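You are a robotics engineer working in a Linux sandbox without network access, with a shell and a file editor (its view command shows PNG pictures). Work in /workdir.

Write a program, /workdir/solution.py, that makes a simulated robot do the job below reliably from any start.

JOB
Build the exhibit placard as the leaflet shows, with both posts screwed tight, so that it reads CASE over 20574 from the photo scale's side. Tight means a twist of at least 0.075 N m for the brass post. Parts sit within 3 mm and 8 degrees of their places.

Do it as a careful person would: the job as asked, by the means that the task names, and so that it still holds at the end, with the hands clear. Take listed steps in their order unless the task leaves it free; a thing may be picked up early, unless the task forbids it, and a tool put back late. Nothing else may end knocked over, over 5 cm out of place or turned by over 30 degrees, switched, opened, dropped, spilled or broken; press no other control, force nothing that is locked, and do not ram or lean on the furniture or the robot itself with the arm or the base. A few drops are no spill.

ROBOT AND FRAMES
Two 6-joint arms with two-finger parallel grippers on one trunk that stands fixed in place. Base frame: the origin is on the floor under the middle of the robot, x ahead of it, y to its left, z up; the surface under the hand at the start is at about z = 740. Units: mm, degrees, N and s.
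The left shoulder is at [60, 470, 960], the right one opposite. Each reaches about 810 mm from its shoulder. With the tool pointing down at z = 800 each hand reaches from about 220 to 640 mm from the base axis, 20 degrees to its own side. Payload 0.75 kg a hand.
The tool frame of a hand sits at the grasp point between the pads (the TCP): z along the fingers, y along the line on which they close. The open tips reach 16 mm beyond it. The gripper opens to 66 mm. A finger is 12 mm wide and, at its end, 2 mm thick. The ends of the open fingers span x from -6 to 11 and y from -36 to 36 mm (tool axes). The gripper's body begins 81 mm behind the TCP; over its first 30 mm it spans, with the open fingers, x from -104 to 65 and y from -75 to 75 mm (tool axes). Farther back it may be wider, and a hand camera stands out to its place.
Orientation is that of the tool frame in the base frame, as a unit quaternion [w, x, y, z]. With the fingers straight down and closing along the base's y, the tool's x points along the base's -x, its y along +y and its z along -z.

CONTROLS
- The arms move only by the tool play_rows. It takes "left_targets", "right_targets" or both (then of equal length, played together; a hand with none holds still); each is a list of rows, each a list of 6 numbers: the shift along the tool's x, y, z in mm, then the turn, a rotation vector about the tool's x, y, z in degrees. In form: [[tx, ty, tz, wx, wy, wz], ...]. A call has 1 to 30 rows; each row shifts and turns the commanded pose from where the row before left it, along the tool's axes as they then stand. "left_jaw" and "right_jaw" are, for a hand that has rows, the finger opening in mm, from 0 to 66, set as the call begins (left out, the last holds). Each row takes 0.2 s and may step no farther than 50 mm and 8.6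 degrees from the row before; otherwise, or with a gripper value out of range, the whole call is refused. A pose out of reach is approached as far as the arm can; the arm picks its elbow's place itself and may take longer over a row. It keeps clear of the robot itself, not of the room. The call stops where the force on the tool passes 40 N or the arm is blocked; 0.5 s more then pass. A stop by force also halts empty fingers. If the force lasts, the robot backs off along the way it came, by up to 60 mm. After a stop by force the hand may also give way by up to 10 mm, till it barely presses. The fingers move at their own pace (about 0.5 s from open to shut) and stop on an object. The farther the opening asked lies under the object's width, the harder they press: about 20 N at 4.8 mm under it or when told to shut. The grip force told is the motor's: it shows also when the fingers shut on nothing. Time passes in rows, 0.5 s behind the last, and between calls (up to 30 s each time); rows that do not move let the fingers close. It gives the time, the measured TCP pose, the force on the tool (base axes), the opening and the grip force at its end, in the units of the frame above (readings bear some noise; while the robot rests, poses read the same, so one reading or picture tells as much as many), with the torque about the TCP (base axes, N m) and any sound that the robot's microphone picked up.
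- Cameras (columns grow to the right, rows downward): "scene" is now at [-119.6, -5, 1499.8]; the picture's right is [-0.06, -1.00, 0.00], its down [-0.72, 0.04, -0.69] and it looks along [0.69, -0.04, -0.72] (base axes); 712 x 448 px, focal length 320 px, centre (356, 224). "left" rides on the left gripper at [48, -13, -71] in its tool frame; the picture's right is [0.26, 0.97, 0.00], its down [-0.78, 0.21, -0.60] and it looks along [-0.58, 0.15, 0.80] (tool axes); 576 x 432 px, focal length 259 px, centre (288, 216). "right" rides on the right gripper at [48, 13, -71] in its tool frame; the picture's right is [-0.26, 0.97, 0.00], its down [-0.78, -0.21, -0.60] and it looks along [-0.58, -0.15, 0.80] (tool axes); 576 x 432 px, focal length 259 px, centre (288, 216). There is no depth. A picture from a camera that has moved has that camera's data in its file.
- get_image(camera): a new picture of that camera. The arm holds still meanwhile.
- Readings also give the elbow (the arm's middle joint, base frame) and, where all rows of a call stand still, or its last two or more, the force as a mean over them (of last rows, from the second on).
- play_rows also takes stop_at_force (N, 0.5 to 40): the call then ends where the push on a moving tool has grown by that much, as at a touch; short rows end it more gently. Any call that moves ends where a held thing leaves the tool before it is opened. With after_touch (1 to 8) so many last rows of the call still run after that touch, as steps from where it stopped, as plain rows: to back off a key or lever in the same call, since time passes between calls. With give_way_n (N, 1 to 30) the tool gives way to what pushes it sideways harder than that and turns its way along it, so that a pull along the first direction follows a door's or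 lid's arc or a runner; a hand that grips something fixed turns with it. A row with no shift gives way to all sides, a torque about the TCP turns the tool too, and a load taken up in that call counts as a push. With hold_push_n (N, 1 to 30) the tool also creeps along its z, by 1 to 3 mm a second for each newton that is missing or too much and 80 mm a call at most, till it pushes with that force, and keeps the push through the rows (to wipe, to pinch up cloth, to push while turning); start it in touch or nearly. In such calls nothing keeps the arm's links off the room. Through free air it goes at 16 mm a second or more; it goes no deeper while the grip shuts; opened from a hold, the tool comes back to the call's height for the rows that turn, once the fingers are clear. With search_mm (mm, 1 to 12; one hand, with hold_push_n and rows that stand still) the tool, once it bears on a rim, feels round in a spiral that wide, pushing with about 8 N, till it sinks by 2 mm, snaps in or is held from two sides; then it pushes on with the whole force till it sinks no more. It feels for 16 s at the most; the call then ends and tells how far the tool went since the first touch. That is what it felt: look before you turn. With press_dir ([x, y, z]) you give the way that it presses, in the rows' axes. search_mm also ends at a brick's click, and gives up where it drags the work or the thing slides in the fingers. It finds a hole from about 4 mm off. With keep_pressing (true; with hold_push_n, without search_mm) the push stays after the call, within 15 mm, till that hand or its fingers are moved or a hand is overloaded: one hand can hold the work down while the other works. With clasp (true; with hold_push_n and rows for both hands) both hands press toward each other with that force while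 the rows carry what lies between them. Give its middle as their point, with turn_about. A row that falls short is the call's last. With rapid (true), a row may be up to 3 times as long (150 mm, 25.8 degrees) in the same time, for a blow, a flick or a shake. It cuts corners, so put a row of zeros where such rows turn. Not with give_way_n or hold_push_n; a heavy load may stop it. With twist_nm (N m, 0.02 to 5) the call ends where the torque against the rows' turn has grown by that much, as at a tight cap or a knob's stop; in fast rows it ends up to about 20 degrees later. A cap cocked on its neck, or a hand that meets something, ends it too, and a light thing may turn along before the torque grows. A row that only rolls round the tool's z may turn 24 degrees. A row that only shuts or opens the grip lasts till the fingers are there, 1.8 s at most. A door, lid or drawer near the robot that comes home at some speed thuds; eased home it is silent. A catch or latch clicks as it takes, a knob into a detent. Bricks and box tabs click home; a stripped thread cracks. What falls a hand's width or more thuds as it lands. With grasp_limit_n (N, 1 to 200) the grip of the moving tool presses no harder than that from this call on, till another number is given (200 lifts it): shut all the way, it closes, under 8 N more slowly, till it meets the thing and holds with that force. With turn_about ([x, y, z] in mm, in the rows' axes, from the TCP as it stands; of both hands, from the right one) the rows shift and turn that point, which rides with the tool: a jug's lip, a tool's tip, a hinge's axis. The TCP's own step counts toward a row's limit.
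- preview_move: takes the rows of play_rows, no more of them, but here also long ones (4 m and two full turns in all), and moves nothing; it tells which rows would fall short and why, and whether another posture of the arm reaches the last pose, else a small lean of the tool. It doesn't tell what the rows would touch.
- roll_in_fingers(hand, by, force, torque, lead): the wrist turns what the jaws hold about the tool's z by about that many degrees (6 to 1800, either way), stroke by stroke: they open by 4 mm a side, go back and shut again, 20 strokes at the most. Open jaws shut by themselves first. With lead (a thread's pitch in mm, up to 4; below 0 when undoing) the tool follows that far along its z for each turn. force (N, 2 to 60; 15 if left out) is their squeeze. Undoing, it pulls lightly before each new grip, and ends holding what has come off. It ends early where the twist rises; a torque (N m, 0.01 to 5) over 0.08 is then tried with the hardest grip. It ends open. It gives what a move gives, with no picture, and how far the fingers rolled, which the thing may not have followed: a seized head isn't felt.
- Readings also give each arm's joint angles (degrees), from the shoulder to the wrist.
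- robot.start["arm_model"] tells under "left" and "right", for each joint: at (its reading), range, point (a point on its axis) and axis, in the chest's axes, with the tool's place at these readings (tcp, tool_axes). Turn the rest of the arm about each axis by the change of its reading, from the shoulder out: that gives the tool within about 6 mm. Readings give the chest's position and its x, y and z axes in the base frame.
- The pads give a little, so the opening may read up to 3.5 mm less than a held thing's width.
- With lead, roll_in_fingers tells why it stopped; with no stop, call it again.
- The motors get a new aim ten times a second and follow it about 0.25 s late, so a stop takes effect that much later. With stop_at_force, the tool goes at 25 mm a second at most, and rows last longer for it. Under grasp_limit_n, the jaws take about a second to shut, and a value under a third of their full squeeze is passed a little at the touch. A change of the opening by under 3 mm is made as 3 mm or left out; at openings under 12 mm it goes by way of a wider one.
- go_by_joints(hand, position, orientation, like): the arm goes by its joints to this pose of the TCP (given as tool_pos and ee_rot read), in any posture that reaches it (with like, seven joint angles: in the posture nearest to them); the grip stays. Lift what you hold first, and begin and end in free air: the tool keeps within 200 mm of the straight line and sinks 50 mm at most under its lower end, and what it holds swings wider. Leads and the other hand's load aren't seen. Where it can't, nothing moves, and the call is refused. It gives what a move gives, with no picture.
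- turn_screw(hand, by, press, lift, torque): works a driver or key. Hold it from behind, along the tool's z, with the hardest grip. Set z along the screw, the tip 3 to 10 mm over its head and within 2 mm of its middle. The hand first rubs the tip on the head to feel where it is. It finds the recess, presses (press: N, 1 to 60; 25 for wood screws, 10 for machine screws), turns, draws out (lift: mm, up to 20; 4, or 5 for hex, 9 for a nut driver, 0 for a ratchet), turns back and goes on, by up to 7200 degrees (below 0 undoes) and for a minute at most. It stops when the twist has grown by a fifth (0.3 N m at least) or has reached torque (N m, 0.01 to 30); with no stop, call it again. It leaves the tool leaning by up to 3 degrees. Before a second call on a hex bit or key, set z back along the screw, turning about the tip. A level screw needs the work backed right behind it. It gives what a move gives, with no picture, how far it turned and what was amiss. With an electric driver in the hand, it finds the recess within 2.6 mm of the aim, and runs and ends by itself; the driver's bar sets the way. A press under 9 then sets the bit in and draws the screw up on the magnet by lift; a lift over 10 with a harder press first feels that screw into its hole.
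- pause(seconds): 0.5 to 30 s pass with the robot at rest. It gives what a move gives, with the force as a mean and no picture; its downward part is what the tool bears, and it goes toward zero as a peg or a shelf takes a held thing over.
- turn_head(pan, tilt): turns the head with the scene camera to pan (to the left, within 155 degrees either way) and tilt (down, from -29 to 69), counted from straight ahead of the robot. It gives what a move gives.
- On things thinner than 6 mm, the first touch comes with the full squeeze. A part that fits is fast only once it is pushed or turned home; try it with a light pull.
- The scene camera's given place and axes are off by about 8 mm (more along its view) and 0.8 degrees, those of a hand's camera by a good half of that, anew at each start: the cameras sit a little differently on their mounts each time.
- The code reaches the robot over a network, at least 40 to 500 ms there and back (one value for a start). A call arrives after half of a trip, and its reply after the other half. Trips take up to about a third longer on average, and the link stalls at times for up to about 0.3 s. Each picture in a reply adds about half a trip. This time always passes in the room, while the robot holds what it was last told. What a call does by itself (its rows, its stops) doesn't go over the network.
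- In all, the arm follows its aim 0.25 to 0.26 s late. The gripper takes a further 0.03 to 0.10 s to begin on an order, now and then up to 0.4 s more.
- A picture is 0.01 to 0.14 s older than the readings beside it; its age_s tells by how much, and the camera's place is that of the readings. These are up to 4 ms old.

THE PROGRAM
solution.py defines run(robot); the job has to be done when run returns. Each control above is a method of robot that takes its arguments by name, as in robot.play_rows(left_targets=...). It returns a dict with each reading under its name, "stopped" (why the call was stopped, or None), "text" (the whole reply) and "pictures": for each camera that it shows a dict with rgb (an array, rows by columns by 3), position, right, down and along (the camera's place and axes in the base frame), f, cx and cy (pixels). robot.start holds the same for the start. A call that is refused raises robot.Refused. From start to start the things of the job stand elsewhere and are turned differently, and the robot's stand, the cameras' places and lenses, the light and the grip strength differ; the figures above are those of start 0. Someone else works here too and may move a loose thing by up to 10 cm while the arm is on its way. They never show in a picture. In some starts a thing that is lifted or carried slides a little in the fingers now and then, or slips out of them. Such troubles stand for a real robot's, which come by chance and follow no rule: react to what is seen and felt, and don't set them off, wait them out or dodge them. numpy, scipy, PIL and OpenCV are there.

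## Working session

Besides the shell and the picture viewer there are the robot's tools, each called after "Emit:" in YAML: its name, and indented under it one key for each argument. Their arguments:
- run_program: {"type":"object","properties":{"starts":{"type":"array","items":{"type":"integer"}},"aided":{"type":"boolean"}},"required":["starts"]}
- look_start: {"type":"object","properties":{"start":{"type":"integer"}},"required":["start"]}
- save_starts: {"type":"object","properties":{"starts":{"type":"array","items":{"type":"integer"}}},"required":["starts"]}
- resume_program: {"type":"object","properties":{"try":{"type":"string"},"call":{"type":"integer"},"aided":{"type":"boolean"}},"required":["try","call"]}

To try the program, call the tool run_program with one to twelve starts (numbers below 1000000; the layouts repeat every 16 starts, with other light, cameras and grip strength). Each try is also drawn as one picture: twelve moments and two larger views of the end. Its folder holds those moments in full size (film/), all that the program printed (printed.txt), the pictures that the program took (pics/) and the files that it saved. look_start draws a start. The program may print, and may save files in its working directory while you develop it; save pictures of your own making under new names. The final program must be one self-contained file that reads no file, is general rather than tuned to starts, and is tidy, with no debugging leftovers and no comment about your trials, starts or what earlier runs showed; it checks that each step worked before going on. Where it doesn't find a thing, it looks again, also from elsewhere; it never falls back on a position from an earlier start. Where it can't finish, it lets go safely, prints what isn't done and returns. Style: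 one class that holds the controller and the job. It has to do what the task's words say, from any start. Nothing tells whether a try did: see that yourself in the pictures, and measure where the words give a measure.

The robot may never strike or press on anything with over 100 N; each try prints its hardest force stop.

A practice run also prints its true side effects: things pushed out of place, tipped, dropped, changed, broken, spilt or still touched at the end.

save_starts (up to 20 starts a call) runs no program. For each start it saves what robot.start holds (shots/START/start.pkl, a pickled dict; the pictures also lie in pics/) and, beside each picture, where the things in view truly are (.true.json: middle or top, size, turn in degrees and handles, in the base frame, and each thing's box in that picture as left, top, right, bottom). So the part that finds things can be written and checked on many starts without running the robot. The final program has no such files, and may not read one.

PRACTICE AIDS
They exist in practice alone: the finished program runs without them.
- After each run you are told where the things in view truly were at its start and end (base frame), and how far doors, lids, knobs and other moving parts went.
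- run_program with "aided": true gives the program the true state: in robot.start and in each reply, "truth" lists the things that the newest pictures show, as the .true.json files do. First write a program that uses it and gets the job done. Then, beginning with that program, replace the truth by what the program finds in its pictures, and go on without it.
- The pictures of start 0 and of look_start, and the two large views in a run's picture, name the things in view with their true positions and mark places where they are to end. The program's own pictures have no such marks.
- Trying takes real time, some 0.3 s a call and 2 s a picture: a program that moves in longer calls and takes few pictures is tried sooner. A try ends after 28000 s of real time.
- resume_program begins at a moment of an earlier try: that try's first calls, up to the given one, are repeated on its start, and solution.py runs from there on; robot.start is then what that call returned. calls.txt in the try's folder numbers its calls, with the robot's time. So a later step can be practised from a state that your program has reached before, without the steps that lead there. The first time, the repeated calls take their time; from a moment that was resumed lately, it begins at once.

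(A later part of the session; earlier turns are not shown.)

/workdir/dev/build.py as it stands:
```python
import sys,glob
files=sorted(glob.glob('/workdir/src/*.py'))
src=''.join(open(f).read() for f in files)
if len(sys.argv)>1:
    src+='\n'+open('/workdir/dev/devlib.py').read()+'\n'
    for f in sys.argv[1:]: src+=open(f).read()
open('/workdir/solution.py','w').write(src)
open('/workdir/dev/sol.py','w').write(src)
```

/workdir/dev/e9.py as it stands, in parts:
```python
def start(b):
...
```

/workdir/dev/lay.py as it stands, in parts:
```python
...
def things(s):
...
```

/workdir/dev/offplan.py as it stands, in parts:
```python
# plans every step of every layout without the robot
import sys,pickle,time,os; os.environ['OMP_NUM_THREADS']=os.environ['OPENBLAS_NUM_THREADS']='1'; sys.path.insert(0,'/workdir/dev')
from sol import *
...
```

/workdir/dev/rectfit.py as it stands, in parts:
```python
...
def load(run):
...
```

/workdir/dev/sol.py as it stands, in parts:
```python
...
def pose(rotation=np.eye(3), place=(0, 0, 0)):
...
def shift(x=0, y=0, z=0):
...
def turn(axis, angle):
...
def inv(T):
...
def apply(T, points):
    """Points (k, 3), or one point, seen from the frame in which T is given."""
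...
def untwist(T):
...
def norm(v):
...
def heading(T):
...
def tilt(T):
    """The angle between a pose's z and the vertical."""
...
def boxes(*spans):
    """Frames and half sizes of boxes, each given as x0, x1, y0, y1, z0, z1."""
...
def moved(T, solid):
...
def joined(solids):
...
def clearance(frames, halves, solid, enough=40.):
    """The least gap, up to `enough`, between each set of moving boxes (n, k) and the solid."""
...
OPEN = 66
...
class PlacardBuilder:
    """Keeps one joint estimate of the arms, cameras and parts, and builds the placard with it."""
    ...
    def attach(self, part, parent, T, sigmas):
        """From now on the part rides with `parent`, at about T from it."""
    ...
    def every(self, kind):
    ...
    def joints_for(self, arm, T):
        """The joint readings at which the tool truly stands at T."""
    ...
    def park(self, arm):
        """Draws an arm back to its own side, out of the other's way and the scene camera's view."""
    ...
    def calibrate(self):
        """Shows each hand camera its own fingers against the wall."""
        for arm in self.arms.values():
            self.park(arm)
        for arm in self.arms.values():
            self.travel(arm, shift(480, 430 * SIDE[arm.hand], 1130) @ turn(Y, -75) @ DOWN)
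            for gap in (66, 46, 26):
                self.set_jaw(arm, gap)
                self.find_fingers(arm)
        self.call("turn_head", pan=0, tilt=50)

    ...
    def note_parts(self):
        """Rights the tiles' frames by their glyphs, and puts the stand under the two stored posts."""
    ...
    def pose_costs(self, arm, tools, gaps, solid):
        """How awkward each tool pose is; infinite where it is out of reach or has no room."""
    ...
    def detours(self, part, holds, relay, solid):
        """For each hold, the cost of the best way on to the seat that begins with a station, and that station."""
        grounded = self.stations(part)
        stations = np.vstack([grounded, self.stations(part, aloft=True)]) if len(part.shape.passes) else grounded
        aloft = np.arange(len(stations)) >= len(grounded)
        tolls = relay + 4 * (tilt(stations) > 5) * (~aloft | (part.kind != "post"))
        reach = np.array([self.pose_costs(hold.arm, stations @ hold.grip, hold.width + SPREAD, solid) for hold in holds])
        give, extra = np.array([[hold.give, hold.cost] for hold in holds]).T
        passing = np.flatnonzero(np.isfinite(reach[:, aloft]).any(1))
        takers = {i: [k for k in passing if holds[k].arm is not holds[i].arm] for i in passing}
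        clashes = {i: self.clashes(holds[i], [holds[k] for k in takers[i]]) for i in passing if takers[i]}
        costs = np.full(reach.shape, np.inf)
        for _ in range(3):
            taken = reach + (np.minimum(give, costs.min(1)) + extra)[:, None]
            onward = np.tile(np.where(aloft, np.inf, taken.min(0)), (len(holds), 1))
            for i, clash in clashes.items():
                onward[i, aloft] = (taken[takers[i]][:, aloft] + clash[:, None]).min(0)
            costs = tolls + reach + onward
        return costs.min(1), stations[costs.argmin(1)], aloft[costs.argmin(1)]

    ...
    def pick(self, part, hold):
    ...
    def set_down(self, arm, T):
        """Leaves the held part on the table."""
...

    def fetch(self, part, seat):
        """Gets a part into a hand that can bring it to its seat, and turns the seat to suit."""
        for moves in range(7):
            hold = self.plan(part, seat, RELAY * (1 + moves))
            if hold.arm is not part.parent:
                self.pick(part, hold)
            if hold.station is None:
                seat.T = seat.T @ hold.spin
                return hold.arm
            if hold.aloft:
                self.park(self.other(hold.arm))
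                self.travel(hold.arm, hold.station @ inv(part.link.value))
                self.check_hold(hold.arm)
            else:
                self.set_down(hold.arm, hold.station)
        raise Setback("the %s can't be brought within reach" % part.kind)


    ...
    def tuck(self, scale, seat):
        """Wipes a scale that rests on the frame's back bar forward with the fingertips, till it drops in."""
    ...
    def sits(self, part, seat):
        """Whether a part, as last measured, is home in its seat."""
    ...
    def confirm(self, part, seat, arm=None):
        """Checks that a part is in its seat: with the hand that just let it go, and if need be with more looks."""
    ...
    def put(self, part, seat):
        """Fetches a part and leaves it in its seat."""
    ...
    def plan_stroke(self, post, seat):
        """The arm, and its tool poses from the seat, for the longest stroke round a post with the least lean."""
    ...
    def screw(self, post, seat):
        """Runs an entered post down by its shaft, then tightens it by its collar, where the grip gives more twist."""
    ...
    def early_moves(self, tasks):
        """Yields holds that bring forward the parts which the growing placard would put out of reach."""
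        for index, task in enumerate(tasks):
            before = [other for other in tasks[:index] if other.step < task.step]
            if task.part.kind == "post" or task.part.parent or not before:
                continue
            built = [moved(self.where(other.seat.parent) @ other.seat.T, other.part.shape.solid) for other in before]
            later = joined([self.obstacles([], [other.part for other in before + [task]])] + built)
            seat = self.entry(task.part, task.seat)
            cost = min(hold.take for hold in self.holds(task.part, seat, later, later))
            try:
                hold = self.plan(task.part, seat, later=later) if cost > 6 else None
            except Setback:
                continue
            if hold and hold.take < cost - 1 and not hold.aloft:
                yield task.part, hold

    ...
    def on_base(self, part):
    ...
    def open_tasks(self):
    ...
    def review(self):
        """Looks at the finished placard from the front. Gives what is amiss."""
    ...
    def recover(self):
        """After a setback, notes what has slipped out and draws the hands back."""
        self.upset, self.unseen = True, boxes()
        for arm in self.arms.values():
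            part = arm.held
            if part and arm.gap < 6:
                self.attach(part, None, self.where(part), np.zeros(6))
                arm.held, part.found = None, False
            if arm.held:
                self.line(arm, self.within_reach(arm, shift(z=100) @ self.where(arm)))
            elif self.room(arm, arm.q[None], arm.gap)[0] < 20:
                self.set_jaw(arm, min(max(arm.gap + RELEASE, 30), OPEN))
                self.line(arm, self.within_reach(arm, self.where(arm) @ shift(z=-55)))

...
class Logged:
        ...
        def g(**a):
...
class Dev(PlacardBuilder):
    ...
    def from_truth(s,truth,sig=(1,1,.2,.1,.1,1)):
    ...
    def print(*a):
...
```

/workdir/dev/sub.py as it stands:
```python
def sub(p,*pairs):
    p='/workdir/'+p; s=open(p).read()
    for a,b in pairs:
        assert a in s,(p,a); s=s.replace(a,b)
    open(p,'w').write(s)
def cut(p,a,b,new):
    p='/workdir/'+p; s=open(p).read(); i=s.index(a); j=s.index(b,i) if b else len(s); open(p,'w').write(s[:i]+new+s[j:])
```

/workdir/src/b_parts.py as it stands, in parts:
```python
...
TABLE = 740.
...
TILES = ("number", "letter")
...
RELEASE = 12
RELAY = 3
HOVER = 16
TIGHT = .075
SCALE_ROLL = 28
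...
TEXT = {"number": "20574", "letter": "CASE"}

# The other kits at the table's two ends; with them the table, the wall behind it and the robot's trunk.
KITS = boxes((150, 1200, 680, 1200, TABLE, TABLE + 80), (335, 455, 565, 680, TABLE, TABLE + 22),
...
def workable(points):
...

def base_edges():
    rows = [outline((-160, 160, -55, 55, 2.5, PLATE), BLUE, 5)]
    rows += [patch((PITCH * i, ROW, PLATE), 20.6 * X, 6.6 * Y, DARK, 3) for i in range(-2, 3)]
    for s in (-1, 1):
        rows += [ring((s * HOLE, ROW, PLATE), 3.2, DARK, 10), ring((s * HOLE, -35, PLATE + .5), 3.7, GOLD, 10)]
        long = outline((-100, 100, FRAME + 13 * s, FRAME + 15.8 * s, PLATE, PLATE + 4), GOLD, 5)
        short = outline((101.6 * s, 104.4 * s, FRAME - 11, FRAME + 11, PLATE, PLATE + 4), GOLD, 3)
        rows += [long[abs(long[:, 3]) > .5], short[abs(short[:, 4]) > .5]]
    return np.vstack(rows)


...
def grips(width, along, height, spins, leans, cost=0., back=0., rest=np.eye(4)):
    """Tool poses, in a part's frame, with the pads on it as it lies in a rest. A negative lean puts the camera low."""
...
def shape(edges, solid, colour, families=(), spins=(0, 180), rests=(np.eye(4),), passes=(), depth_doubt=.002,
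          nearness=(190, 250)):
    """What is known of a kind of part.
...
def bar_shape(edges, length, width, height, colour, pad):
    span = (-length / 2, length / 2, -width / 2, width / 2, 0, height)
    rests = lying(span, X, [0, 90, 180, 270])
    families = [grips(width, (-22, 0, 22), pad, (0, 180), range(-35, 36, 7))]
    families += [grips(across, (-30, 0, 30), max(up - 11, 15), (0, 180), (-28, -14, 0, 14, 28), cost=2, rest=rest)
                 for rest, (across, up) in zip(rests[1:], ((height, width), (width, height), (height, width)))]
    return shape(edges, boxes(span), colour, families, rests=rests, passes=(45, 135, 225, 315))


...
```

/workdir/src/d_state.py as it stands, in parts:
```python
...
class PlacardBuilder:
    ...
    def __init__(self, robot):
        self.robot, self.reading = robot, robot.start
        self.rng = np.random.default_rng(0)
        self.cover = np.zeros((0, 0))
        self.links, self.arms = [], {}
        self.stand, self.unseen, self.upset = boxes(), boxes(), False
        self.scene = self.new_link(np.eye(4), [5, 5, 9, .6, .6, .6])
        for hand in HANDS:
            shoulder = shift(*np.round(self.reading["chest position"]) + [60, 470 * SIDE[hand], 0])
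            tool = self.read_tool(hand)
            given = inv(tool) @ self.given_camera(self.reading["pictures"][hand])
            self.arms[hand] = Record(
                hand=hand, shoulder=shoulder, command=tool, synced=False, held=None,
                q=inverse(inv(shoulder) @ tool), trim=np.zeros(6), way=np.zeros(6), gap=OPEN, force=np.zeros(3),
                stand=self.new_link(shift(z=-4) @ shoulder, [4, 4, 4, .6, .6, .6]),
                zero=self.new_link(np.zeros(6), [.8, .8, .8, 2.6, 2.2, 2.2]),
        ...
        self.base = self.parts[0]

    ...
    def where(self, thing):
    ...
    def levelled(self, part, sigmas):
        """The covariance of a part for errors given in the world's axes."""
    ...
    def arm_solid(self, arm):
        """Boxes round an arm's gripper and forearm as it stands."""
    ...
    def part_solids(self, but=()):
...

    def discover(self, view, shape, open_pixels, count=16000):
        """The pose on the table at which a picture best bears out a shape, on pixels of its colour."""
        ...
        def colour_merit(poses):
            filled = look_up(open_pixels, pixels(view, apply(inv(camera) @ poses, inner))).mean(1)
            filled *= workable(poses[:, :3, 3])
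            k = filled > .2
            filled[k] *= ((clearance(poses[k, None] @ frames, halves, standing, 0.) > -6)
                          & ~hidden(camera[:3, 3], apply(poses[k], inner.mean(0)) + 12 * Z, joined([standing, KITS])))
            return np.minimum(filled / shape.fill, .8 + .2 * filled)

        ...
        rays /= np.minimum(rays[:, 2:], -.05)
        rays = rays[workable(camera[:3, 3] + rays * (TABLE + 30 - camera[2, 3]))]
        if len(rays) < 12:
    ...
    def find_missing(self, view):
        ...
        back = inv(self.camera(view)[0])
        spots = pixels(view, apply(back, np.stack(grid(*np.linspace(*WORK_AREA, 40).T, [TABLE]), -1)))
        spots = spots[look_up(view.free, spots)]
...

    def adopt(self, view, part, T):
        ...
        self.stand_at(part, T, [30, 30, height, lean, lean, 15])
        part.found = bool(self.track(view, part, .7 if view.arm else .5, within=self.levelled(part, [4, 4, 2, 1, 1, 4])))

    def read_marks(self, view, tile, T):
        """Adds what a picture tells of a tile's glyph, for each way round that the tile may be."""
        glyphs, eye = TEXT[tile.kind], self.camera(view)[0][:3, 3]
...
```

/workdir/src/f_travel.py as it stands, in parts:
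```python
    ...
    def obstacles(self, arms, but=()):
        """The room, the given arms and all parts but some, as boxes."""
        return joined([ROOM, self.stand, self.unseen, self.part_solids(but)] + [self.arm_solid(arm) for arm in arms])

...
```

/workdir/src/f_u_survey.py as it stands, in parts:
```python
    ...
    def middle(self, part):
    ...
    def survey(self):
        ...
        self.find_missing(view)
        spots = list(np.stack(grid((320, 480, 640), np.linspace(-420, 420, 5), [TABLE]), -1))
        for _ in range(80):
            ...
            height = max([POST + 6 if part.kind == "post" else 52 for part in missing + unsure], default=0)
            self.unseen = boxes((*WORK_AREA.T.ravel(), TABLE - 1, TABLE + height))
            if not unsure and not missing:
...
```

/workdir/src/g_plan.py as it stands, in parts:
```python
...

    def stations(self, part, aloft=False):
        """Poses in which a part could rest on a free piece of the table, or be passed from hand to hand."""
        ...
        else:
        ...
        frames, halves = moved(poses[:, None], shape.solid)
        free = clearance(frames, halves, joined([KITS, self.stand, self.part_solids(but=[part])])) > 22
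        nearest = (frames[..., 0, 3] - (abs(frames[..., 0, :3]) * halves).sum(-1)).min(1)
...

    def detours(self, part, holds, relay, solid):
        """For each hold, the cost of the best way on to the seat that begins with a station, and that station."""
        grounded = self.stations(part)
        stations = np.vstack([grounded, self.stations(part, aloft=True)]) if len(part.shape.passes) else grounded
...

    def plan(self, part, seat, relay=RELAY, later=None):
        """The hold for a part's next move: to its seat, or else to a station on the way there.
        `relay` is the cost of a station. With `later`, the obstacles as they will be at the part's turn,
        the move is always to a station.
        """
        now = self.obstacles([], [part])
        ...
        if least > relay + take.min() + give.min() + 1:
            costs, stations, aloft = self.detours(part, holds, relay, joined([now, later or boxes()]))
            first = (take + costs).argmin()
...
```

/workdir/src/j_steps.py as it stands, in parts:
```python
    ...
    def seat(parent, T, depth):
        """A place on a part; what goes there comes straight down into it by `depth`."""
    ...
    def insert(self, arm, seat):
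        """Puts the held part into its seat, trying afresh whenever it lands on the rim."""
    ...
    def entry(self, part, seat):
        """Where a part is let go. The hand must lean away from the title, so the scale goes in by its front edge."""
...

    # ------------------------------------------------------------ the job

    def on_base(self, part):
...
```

View /workdir/v/a.png

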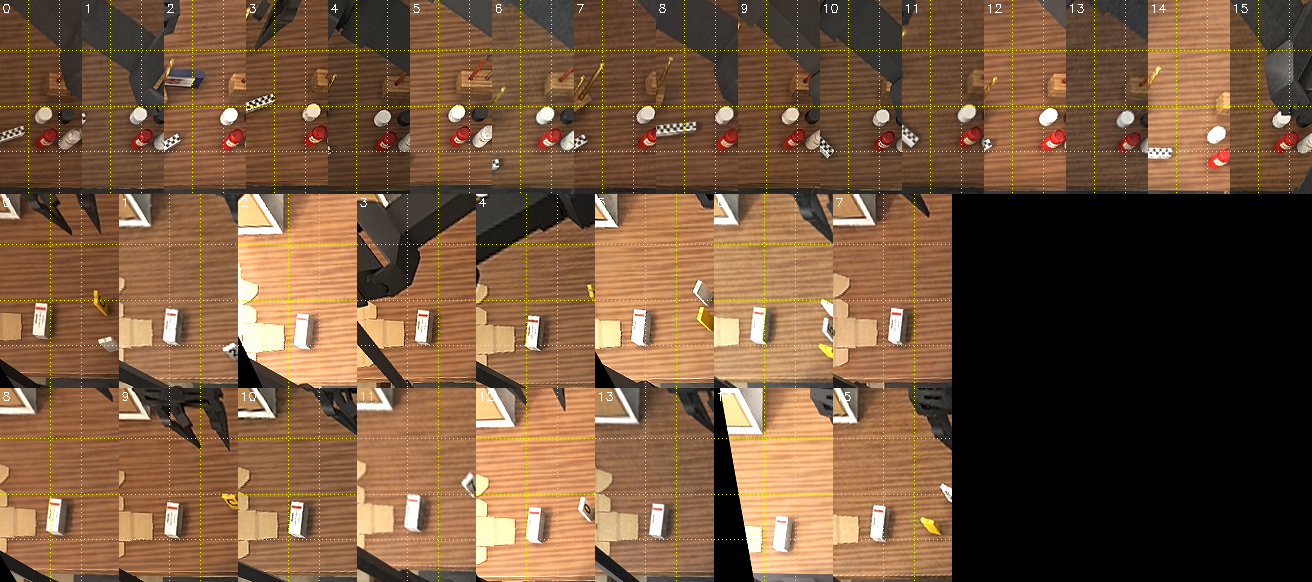

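```bash
cd /workdir && cat > /tmp/ed4.py <<'E'
import sys; sys.path.insert(0,'/workdir/dev')
from sub import sub,cut
cut('src/b_parts.py',"# The other kits at","def base_edges",'''# The table, the wall behind it and the robot's trunk. The other kits lie at the table's two ends; they
# and the area between them are given with y counted from the middle of this kit's place.
ROOM = boxes((150, 1200, -1200, 1200, 0, TABLE), (850, 1200, -1200, 1200, TABLE, 2000),
             (-200, 140, -560, 560, 0, 910), (-200, 40, -100, 100, 910, 1600))
KITS = boxes((150, 1200, 720, 1300, TABLE, TABLE + 80), (320, 475, 615, 720, TABLE, TABLE + 25),
             (660, 1200, 670, 1300, TABLE, TABLE + 270), (150, 1200, -1300, -620, TABLE, TABLE + 50),
             (300, 480, -620, -505, TABLE, TABLE + 50), (480, 1200, -1300, -505, TABLE, TABLE + 160))
WORK_AREA = np.array([[215, -540], [790, 610]])


''')
sub('src/d_state.py',
("        self.stand, self.unseen, self.upset = boxes(), boxes(), False\n","        self.stand, self.unseen, self.kits, self.area, self.upset = boxes(), boxes(), KITS, WORK_AREA, False\n"),
("filled *= workable(","filled *= self.workable("),("rays[workable(","rays[self.workable("),
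("joined([standing, KITS])","joined([standing, self.kits])"),("np.linspace(*WORK_AREA, 40)","np.linspace(*self.area, 40)"),
("    def discover(",'''    def workable(self, points):
        return ((points[:, :2] > self.area[0]) & (points[:, :2] < self.area[1])).all(1)

    def discover('''),
('''within=self.levelled(part, [4, 4, 2, 1, 1, 4])))
''','''within=self.levelled(part, [4, 4, 2, 1, 1, 4])))
        if part is self.base and part.found and not self.upset:
            self.kits, self.area = moved(shift(y=T[1, 3]), KITS), WORK_AREA + [0, T[1, 3]]
'''))
sub('src/f_travel.py',('joined([ROOM, self.stand, self.unseen, self.part_solids(but)] + [self.arm_solid(arm) for arm in arms])',
 'joined([ROOM, self.kits, self.stand, self.unseen, self.part_solids(but), *map(self.arm_solid, arms)])'))
sub('src/f_u_survey.py',('boxes((*WORK_AREA.T.ravel()','boxes((*self.area.T.ravel()'),('np.linspace(-420, 420, 5)','np.linspace(*self.area[:, 1] + (130, -130), 5)'))
sub('src/g_plan.py',('joined([KITS, self.stand, self.part_solids(but=[part])])) > 22','self.obstacles([], [part], avoid)) > 22'))
sub('src/g_plan.py',
('def stations(self, part, aloft=False):','def stations(self, part, avoid=boxes(), aloft=False):'),
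('clearance(frames, halves, self.obstacles([], [part], avoid)) > 22','clearance(frames, halves, joined([self.kits, self.stand, self.part_solids([part]), avoid])) > 22'),
('def detours(self, part, holds, relay, solid):','def detours(self, part, holds, relay, solid, avoid):'),
('grounded = self.stations(part)','grounded = self.stations(part, avoid)'),
('relay=RELAY, later=None):','relay=RELAY, later=None, avoid=boxes()):'),
('''        the move is always to a station.
''','''        the move is always to a station, which keeps off the boxes `avoid`.
'''),
('joined([now, later or boxes()]))','joined([now, later or boxes()]), avoid)'))
sub('src/j_steps.py',
('''    # ------------------------------------------------------------ the job
''','''    def ease(self, task, but=None):
        """The least cost of taking a task's part and of giving it to its seat, were another part not there."""
        around = self.obstacles([], [task.part, but])
        holds = self.holds(task.part, self.entry(task.part, task.seat), around, around)
        return min(hold.take for hold in holds) + min(hold.give for hold in holds)

    def make_room(self, task, tasks):
        """Moves aside a loose part that keeps the hands from a task."""
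        spots = np.array([self.middle(task.part), apply(self.where(task.seat.parent), task.seat.T[:3, 3])])
        avoid = pose(place=spots), np.full((2, 3), 150.)
        for other in sorted(tasks, key=lambda other: norm(spots - self.middle(other.part)).min()):
            loose = other is not task and other.part.parent is None and other.part.kind != "post"
            if loose and np.isfinite(self.ease(task, but=other.part)):
                hold = self.plan(other.part, self.entry(other.part, other.seat), later=ROOM, avoid=avoid)
                self.pick(other.part, hold)
                return self.set_down(hold.arm, hold.station)
        return None

    # ------------------------------------------------------------ the job
'''))
E
python3 /tmp/ed4.py; sed -n '/def work/,/def review/p' src/j_steps.py
```

```text
    def work(self):
        """Does the open tasks, step by step."""
        cleared = None
        while self.open_tasks():
            tasks = self.open_tasks()
            task = min(tasks, key=lambda task: (task.step, not hasattr(task.part.parent, "hand"), task.part.failures))
            if task.step != cleared and not any(arm.held for arm in self.arms.values()):
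                cleared = task.step
                for part, hold in self.early_moves(tasks) if task.step in (0, 2, 3) else ():
                    self.pick(part, hold)
                    self.set_down(hold.arm, hold.station)
            part, seat = task.part, task.seat
            part.failures += 1
            if not hasattr(part.parent, "hand") and self.sits(part, seat):
                self.attach(part, seat.parent, inv(self.where(seat.parent)) @ self.where(part), np.ones(6))
                self.confirm(part, seat)
            elif part.kind == "scale" and not part.parent and norm(self.on_base(part) - seat.T[:3, 3]) < 8:
                self.tuck(part, seat)
                self.confirm(part, seat)
            else:
                self.put(part, seat)
            if part.kind == "post":
                self.screw(part, seat)

    def review(self):
```

```bash
cd /workdir && cat > /tmp/ed5.py <<'E'
import sys; sys.path.insert(0,'/workdir/dev')
from sub import sub,cut
cut('src/j_steps.py','    def work(','    def review(','''    def do(self, part, seat):
        """Does what is still to be done for one part."""
        part.failures += 1
        if not hasattr(part.parent, "hand") and self.sits(part, seat):
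            self.attach(part, seat.parent, inv(self.where(seat.parent)) @ self.where(part), np.ones(6))
            self.confirm(part, seat)
        elif part.kind == "scale" and not part.parent and norm(self.on_base(part) - seat.T[:3, 3]) < 8:
            self.tuck(part, seat)
            self.confirm(part, seat)
        else:
            self.put(part, seat)
        if part.kind == "post":
            self.screw(part, seat)

    def work(self):
        """Does the open tasks, step by step. Within a step, one that is hard to get at waits for the others."""
        cleared = None
        while self.open_tasks():
            tasks = self.open_tasks()
            due = [task for task in tasks if task.step == tasks[0].step]
            begun = [task for task in due if hasattr(task.part.parent, "hand")]
            if begun:
                self.do(begun[0].part, begun[0].seat)
                continue
            for arm in self.arms.values():
                self.stow(arm)
            if due[0].step != cleared:
                cleared = due[0].step
                for part, hold in self.early_moves(tasks) if cleared in (0, 2, 3) else ():
                    self.pick(part, hold)
                    self.set_down(hold.arm, hold.station)
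            task = min(due, key=lambda task: (task.part.failures, max(self.ease(task), AWKWARD)))
            self.make_room(task, tasks)
            self.do(task.part, task.seat)

''')
cut('src/j_steps.py','    def make_room(','    # ------------------------------------------------------------ the job','''    def make_room(self, task, tasks):
        """Moves aside a loose part that keeps the hands from a task."""
        cost = self.ease(task)
        spots = np.array([self.middle(task.part), apply(self.where(task.seat.parent), task.seat.T[:3, 3])])
        loose = [other for other in tasks if other is not task and not other.part.parent and other.part.kind != "post"]
        for other in loose if cost > AWKWARD else ():
            if norm(spots - self.middle(other.part)).min() < 260 and self.ease(task, but=other.part) < cost - 3:
                hold = self.plan(other.part, self.entry(other.part, other.seat), later=ROOM,
                                 avoid=(pose(place=spots), np.full((2, 3), 150.)))
                self.pick(other.part, hold)
                self.set_down(hold.arm, hold.station)
                return

''')
cut('src/j_steps.py','''                if arm.held:
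                    stations''','''                self.park(arm)
            except''','''                self.stow(arm)
''')
sub('src/j_steps.py',(' and not hold.aloft:',':'))
sub('src/g_plan.py',("if len(part.shape.passes) else grounded","if passable else grounded"),
("def detours(self, part, holds, relay, solid, avoid):","def detours(self, part, holds, relay, solid, avoid, passable):"),
("self.detours(part, holds, relay, joined([now, later or boxes()]), avoid)","self.detours(part, holds, relay, joined([now, later or boxes()]), avoid,\n                                                  len(part.shape.passes) and not later)"))
sub('src/h_handle.py',('    def fetch(','''    def stow(self, arm):
        """Sets down what a hand holds, if anything, wherever that is easiest."""
        if arm.held:
            stations = self.stations(arm.held)
            costs = self.pose_costs(arm, stations @ inv(arm.held.link.value), OPEN, self.obstacles([], [arm.held]))
            self.set_down(arm, stations[(costs + tilt(stations) / 20).argmin()])

    def fetch('''))
sub('src/b_parts.py',('RELAY = 3\n','RELAY = 3\nAWKWARD = 7\n'))
E
python3 /tmp/ed5.py
cat > dev/offplan.py <<'E'
# runs work() without the robot: python3 dev/offplan.py [n ...]; n>=16 reshuffles layout n%16
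import sys,pickle,time,os; os.environ['OMP_NUM_THREADS']=os.environ['OPENBLAS_NUM_THREADS']='1'; sys.path.insert(0,'/workdir/dev')
from sol import *
from lay import things
from multiprocessing import Pool
class Fake:
    Refused=Exception
    def __init__(s,st): s.start=st
class Off(Dev):
    out=None
    def plan(s,part,seat,*a,**k):
        h=PlacardBuilder.plan(s,part,seat,*a,**k); lean=np.degrees(np.arctan2(h.grip[2,0],-h.grip[2,2]))
        s.txt+=('!' if 'avoid' in k else '?' if k else '')+'%s:%s%d%+.0f/%.0f'%(part.kind[0],h.arm.hand[0].upper(),h.width,lean,norm(untwist(inv(h.grip)@h.approach)[3:]))
        s.txt+='(%.1f,%.1f) '%(h.take,h.give) if h.station is None else '(%.1f)'%h.take+('^' if h.aloft else '>')+('%.0f'%tilt(h.station) if tilt(h.station)>5 else '')
        s.worst=max(s.worst,h.take+(h.give if h.station is None else 0)+9*bool(k)); return h
    def pick(s,part,h):
        for a in s.arms.values(): a.held=None
        s.attach(part,h.arm,inv(h.grip),[1]*6); h.arm.gap=h.arm.width=h.width; h.arm.held=part
    def travel(s,arm,T,*a,**k): arm.q=s.joints_for(arm,T)
    def check_hold(s,*a): pass
    def set_down(s,arm,T): s.attach(arm.held,None,T,[1]*6); arm.held=None
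    def do(s,part,seat):
        arm=s.fetch(part,s.entry(part,seat)); arm.held=None; s.attach(part,seat.parent,seat.T@shift(z=-4*(part.kind=='post')),[1]*6); part.placed=True; part.twist=1
        if part.kind=='post': s.plan_stroke(part,seat)
        s.out.append(s.txt if s.worst>5.5 or s.verbose else part.kind[0]+'>' if '>' in s.txt or '^' in s.txt else ''); s.txt=''; s.worst=0
def setup(n):
    b=Off(Fake(pickle.load(open(f'/workdir/shots/{n%16}/start.pkl','rb')))); b.from_truth(things(n%16)); rng=np.random.default_rng(n); b.out=[]; b.txt=''; b.worst=0; b.verbose=False
    y0=b.where(b.base)[1,3]; b.kits=moved(shift(y=y0),KITS); b.area=WORK_AREA+[0,y0]
    if n>=16:
        dx,dy=rng.uniform(-20,20),rng.uniform(-100,85)-y0; b.kits=moved(shift(y=dy),b.kits)
        for p in b.parts: p.link.value=shift(dx,dy)@p.link.value
        pool=[(t['centre'][0],t['centre'][1]-[u for u in things(m) if u['name']=='placard base'][0]['centre'][1]) for m in range(16) for t in things(m) if t['name'].endswith('r tile')]
        tiles=[p for p in b.parts if p.kind in TILES]
        for t in tiles: t.found=False
        for t in tiles:
            while True:
                x,y=pool[rng.integers(len(pool))]+rng.normal(size=2)*15; T=shift(x,y+y0+dy,TABLE)@turn(Z,rng.uniform(0,360))
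                if clearance((T@t.shape.solid[0])[None],t.shape.solid[1],b.part_solids())[0]>14: break
            t.found=True; t.link.value=T
    for k in TILES:
        for t,i in zip(b.every(k),rng.permutation(len(TEXT[k]))): t.marks=np.zeros((len(TEXT[k]),4)); t.marks[i,0]=1
    b.note_parts(); return b
def one(n):
    b=setup(n); t0=time.process_time()
    try: b.work()
    except Setback as e: b.out.append(b.txt+' FAIL '+str(e))
    return '%d %s cpu %.0f'%(n,' '.join(filter(None,b.out)),time.process_time()-t0)
if __name__=='__main__':
    for r in Pool(os.cpu_count()).imap(one,list(map(int,sys.argv[1:])) or range(16)): print(r,flush=True)
E
python3 dev/build.py dev/e12.py; time python3 dev/offplan.py $(seq 0 47)
```

```text
0 n> n> l> l> l> cpu 10
1 ?n:L40-45/26(7.2)>?t:L22-21/6(3.5)>p:R11-50/0(2.2)^p:L16-40/0(2.8,0.8)  n:L40-45/26(7.0)>n:L12-30/0(0.4,0.8)  cpu 12
2 p> n> n> cpu 9
3 n> n> n> n> l> l> cpu 13
4 ?t:L22+14/12(7.0)>p:R11-50/0(2.2)^p:L16-40/0(2.8,0.8)  n> n:L12-60/26(6.1,3.9)  n:L12-0/0(0.0)>n:R12-60/0(3.1,3.9)  l> cpu 13
5 p> n> l> cpu 10
6 n> n> n> n> l> l> cpu 12
7 ?l:L40-45/0(3.2)>?t:R22-35/6(3.3)>p:R16-50/0(2.3,1.9)  n> n> l> cpu 10
8 ?t:R22-35/12(6.6)>p:R11-50/0(2.2)^p:L16-40/0(2.8,0.8)  n> ?t:R22-35/12(6.6)>r:L24-0/0(0.7,0.1)  ?t:R22-35/12(6.6)>l:L12-0/0(0.0,0.1)  l> t:R22-35/12(6.6,1.7)  cpu 12
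9 ?t:R22-35/12(6.8)>p:R16-40/0(2.0,1.2)  n> n> n> n> ?t:R22-35/12(6.8)>r:R24-21/0(1.4,0.3)  ?t:R22-35/12(6.8)>l:L12-20/0(0.2,0.3)  l> l> t:R22-35/12(6.8,1.5)  cpu 14
10 ?t:R22-28/12(6.7)>p:R11-50/0(2.2)^p:L16-40/0(2.8,0.8)  n> ?t:R22-28/12(6.4)>r:L24-21/0(1.4,0.2)  ?t:R22-28/12(6.4)>l:L12-20/0(0.2,0.2)  l:L40+30/13(6.0)>l:L12-10/0(0.0,0.2)  t:R22-28/12(6.4)>t:L22-21/0(0.2,0.3)  cpu 14
11 p:R16-50/0(2.3,3.3)  l> cpu 4
12 n> n> n> l> cpu 9
13 n> n> n> l> l> cpu 11
14 n> n> n> n> n> l> l> cpu 14
15 n> n> n> n> n> l> l> l> cpu 14
16 n> n> n> l> l> cpu 10
17 n> n> n> l> l> l> l>  FAIL no grip on the title can be reached cpu 14
18 p> n> n> l> cpu 11
19 p> n> n> cpu 10
20 p> n:L12-10/13(1.0)>n:L12-60/0(3.1,3.9)  n:L12-0/0(0.0)>n:R12-60/0(3.2,3.9)   FAIL no grip on the number can be reached cpu 9
21 ?t:L22-21/20(11.5)>p:R11-50/0(2.2)^p:L16-40/0(2.8,0.8)  n> n:L12-0/0(0.0)>n:R12-60/0(3.1,3.9)  l> cpu 13
22 n> n> n> n:L40+45/13(6.1)>n:R12-30/0(0.8,1.0)  l> cpu 10
23 ?t:R22-35/12(6.8)>p:R11-50/0(2.2)^p:L16-40/0(2.8,0.8)  n> n:L12-30/0(3.2,2.4)  n:L12-40/13(3.3,4.2)  l> cpu 10
24 n> n> l> cpu 8
25 n> n> n> n> l> l> cpu 13
26 n> n> n> n> n> l> l> l> cpu 16
27 n> n> n> l> l> l> cpu 12
28 p> n> n> cpu 10
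29 n> r> cpu 7
30 n> n> n> l> cpu 9
31 n> n> n> n> l> l> l> cpu 14
32 n> n> n> l> cpu 8
33 ?l:R12-50/13(5.1)>p:R11-50/0(2.2)^p:L16-40/0(2.8,0.8)  n> n:L12-0/0(0.0)>n:R12-60/0(3.6,3.9)  ?t:L22-28/6(5.0)>r:L24-28/0(1.7,0.6)  l> cpu 15
34 p> n> n> cpu 9
35 n:L12-40/13(3.4,4.5)  l> l> cpu 6
36 p> n:L12-10/0(0.2)>n:L12-60/0(3.1,4.0)  n> n> n> n:L40-30/0(2.0)>n:R12-60/0(3.1,3.9)  l> l> l>  FAIL no grip on the title can be reached cpu 20
37 ?t:L22-28/12(6.7)>p:R11-50/0(2.2)^p:L16-40/0(2.8,0.8)  n:L12-40/0(1.4,4.1)  ?t:L22-28/12(6.7)>r:L24-21/0(1.4,0.5)  ?t:L22-35/12(7.2)>l:L12-0/0(0.0,0.2)  l> l> l> t:L22-35/12(7.2,1.5)  cpu 14
38 n> n> n> n> l> l> cpu 12
39 ?t:R22-35/6(3.8)>p:R16-50/0(2.3,2.4)  n:L12-10/13(3.7,2.3)  n> l> cpu 7
40 n> n> n> t:R22-35/12(6.0,0.7)  cpu 7
41 p> n> n:L12-40/13(2.1,3.6)  l>  FAIL no grip on the title can be reached cpu 10
42 ?n:L40-30/0(1.9)>p:R11-50/0(2.3)^p:L16-40/0(2.8,0.8)  n:L40+30/0(3.2,2.6)  n> n:R12-60/0(3.1,4.2)  n:R12-30/0(4.3)>n:L12-60/0(3.2,3.9)   FAIL no grip on the number can be reached cpu 12
43 ?n:L40+45/26(8.9)>p:R16-30/0(1.7,0.5)  n> n> n> n> !l:L40-15/0(1.6)>n:L40-45/26(7.2)>n:R12-0/0(0.0,0.1)  l> l> cpu 18
44 n> n> n> n> l> cpu 10
45 n> r> t:R22-35/6(4.5,1.5)  cpu 7
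46 n> n> n> l> l> l> cpu 12
47 ?t:L22+35/6(4.5)>p:R11-50/0(2.3)^p:L16-40/0(2.8,0.8)  n> n> n> l> cpu 13
real	4m35.526s
user	8m57.786s
sys	0m2.709s
```

```bash
cd /workdir && python3 - <<'E'
import sys; sys.path.insert(0,'/workdir/dev')
from sub import sub,cut
sub('src/b_parts.py',('''    families = [grips(width, (-22, 0, 22), pad, (0, 180), range(-35, 36, 7))]
''','''    families = [grips(width, (-22, 0, 22), pad, (0, 180), range(-35, 36, 7)),
                grips(width, (-36, 36), pad, (0, 180), range(-49, 50, 7), cost=1.5)]
'''))
E
python3 dev/build.py dev/e12.py; cat > /tmp/t5.py <<'E'
import sys; sys.path.insert(0,'/workdir/dev')
from offplan import *
print([(n,)+tuple(setup(n).where(p)[:2,3].round().astype(int).tolist() for p in (setup(n).parts[0],)) for n in range(16)])
for n in (17,20,36,41,42):
  b=setup(n); print(n,b.where(b.base)[:2,3].round(),round(heading(b.where(b.base))),b.where(b.every('title')[0])[:2,3].round())
  try: b.work(); print('  ',' '.join(filter(None,b.out)))
  except Setback as e:
    print(e)
    for t in b.open_tasks()[:2]:
        around=b.obstacles([], [t.part]); H=b.holds(t.part,t.seat,around,around); print('  ',t.part.kind,t.seat.T[0,3],min(h.take for h in H),min(h.give for h in H))
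E
python3 /tmp/t5.py
```

```text
[(0, [445, -22]), (1, [474, 52]), (2, [445, 65]), (3, [439, -28]), (4, [527, 56]), (5, [454, 48]), (6, [443, -56]), (7, [448, -9]), (8, [418, 63]), (9, [459, -38]), (10, [496, 85]), (11, [436, 19]), (12, [438, -40]), (13, [432, -36]), (14, [429, -71]), (15, [459, -105])]
17 [488. -70.] -87 [579. -52.]
   ?t:R22+28/0(7.4)>p:R16-40/0(2.0,0.9)  n> n> n> l> l> l> l>
20 [518. -15.] -92 [622.  59.]
no grip on the number can be reached
   number -48.0 0.01999999999999999 inf
   number 48.0 0.0 inf
36 [514. -26.] -92 [618.  48.]
no grip on the title can be reached
   title 0.0 inf 1.2766010877969673
   scale 0.0 0.04500000000000001 inf
41 [477.  42.] -89 [633.  27.]
no grip on the title can be reached
   title 0.0 inf 0.39705454365406456
   scale 0.0 0.04500000000000001 inf
42 [507. -19.] -88 [ 648. -241.]
no grip on the number can be reached
   number 48.0 0.0 inf
   rail 0.0 0.7200000000000002 1.9116313796351865
```

```bash
cd /workdir && python3 - <<'E'
import sys,numpy as np; sys.path.insert(0,'/workdir/dev')
from lay import things
d=lambda p:int(min(np.hypot(p[0]-60,p[1]-470),np.hypot(p[0]-60,p[1]+470)))
for n in range(16):
    T=things(n); g=lambda k:[t['centre'] for t in T if t['name'].endswith(k)]
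    print(n,'base',d(g('base')[0]),'title',g('bar')[0][:2],d(g('bar')[0]),'tiles',max(map(d,g('r tile'))),'posts',max(map(d,g('post'))),'block',g('block')[0][:2], 'leaflet',[c[:2] for c in g('leaflet')])
E
```

```text
0 base 590 title [580.0, -52.0] 667 tiles 641 posts 477 block [450.0, 315.0] leaflet []
1 base 588 title [565.0, 70.0] 644 tiles 732 posts 641 block [450.0, 365.0] leaflet []
2 base 558 title [574.0, -262.0] 554 tiles 705 posts 496 block [450.0, 365.0] leaflet []
3 base 582 title [581.0, -40.0] 675 tiles 690 posts 582 block [450.0, 265.0] leaflet []
4 base 624 title [631.0, 130.0] 664 tiles 660 posts 472 block [450.0, 365.0] leaflet []
5 base 577 title [569.0, 62.0] 652 tiles 687 posts 608 block [597.0, -196.0] leaflet []
6 base 563 title [606.0, -189.0] 614 tiles 648 posts 373 block [450.0, 265.0] leaflet []
7 base 602 title [559.0, -10.0] 678 tiles 697 posts 426 block [450.0, 265.0] leaflet []
8 base 542 title [613.0, -69.0] 683 tiles 614 posts 507 block [450.0, 365.0] leaflet []
9 base 588 title [615.0, -53.0] 694 tiles 601 posts 551 block [450.0, 265.0] leaflet []
10 base 581 title [637.0, -137.0] 666 tiles 673 posts 571 block [450.0, 365.0] leaflet []
11 base 587 title [556.0, 33.0] 661 tiles 685 posts 542 block [555.0, -262.0] leaflet []
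12 base 572 title [559.0, -68.0] 640 tiles 573 posts 428 block [450.0, 265.0] leaflet []
13 base 571 title [585.0, -59.0] 666 tiles 653 posts 535 block [450.0, 265.0] leaflet []
14 base 543 title [521.0, -77.0] 605 tiles 683 posts 440 block [400.0, 215.0] leaflet []
15 base 540 title [582.0, -96.0] 642 tiles 675 posts 491 block [450.0, 215.0] leaflet []
```

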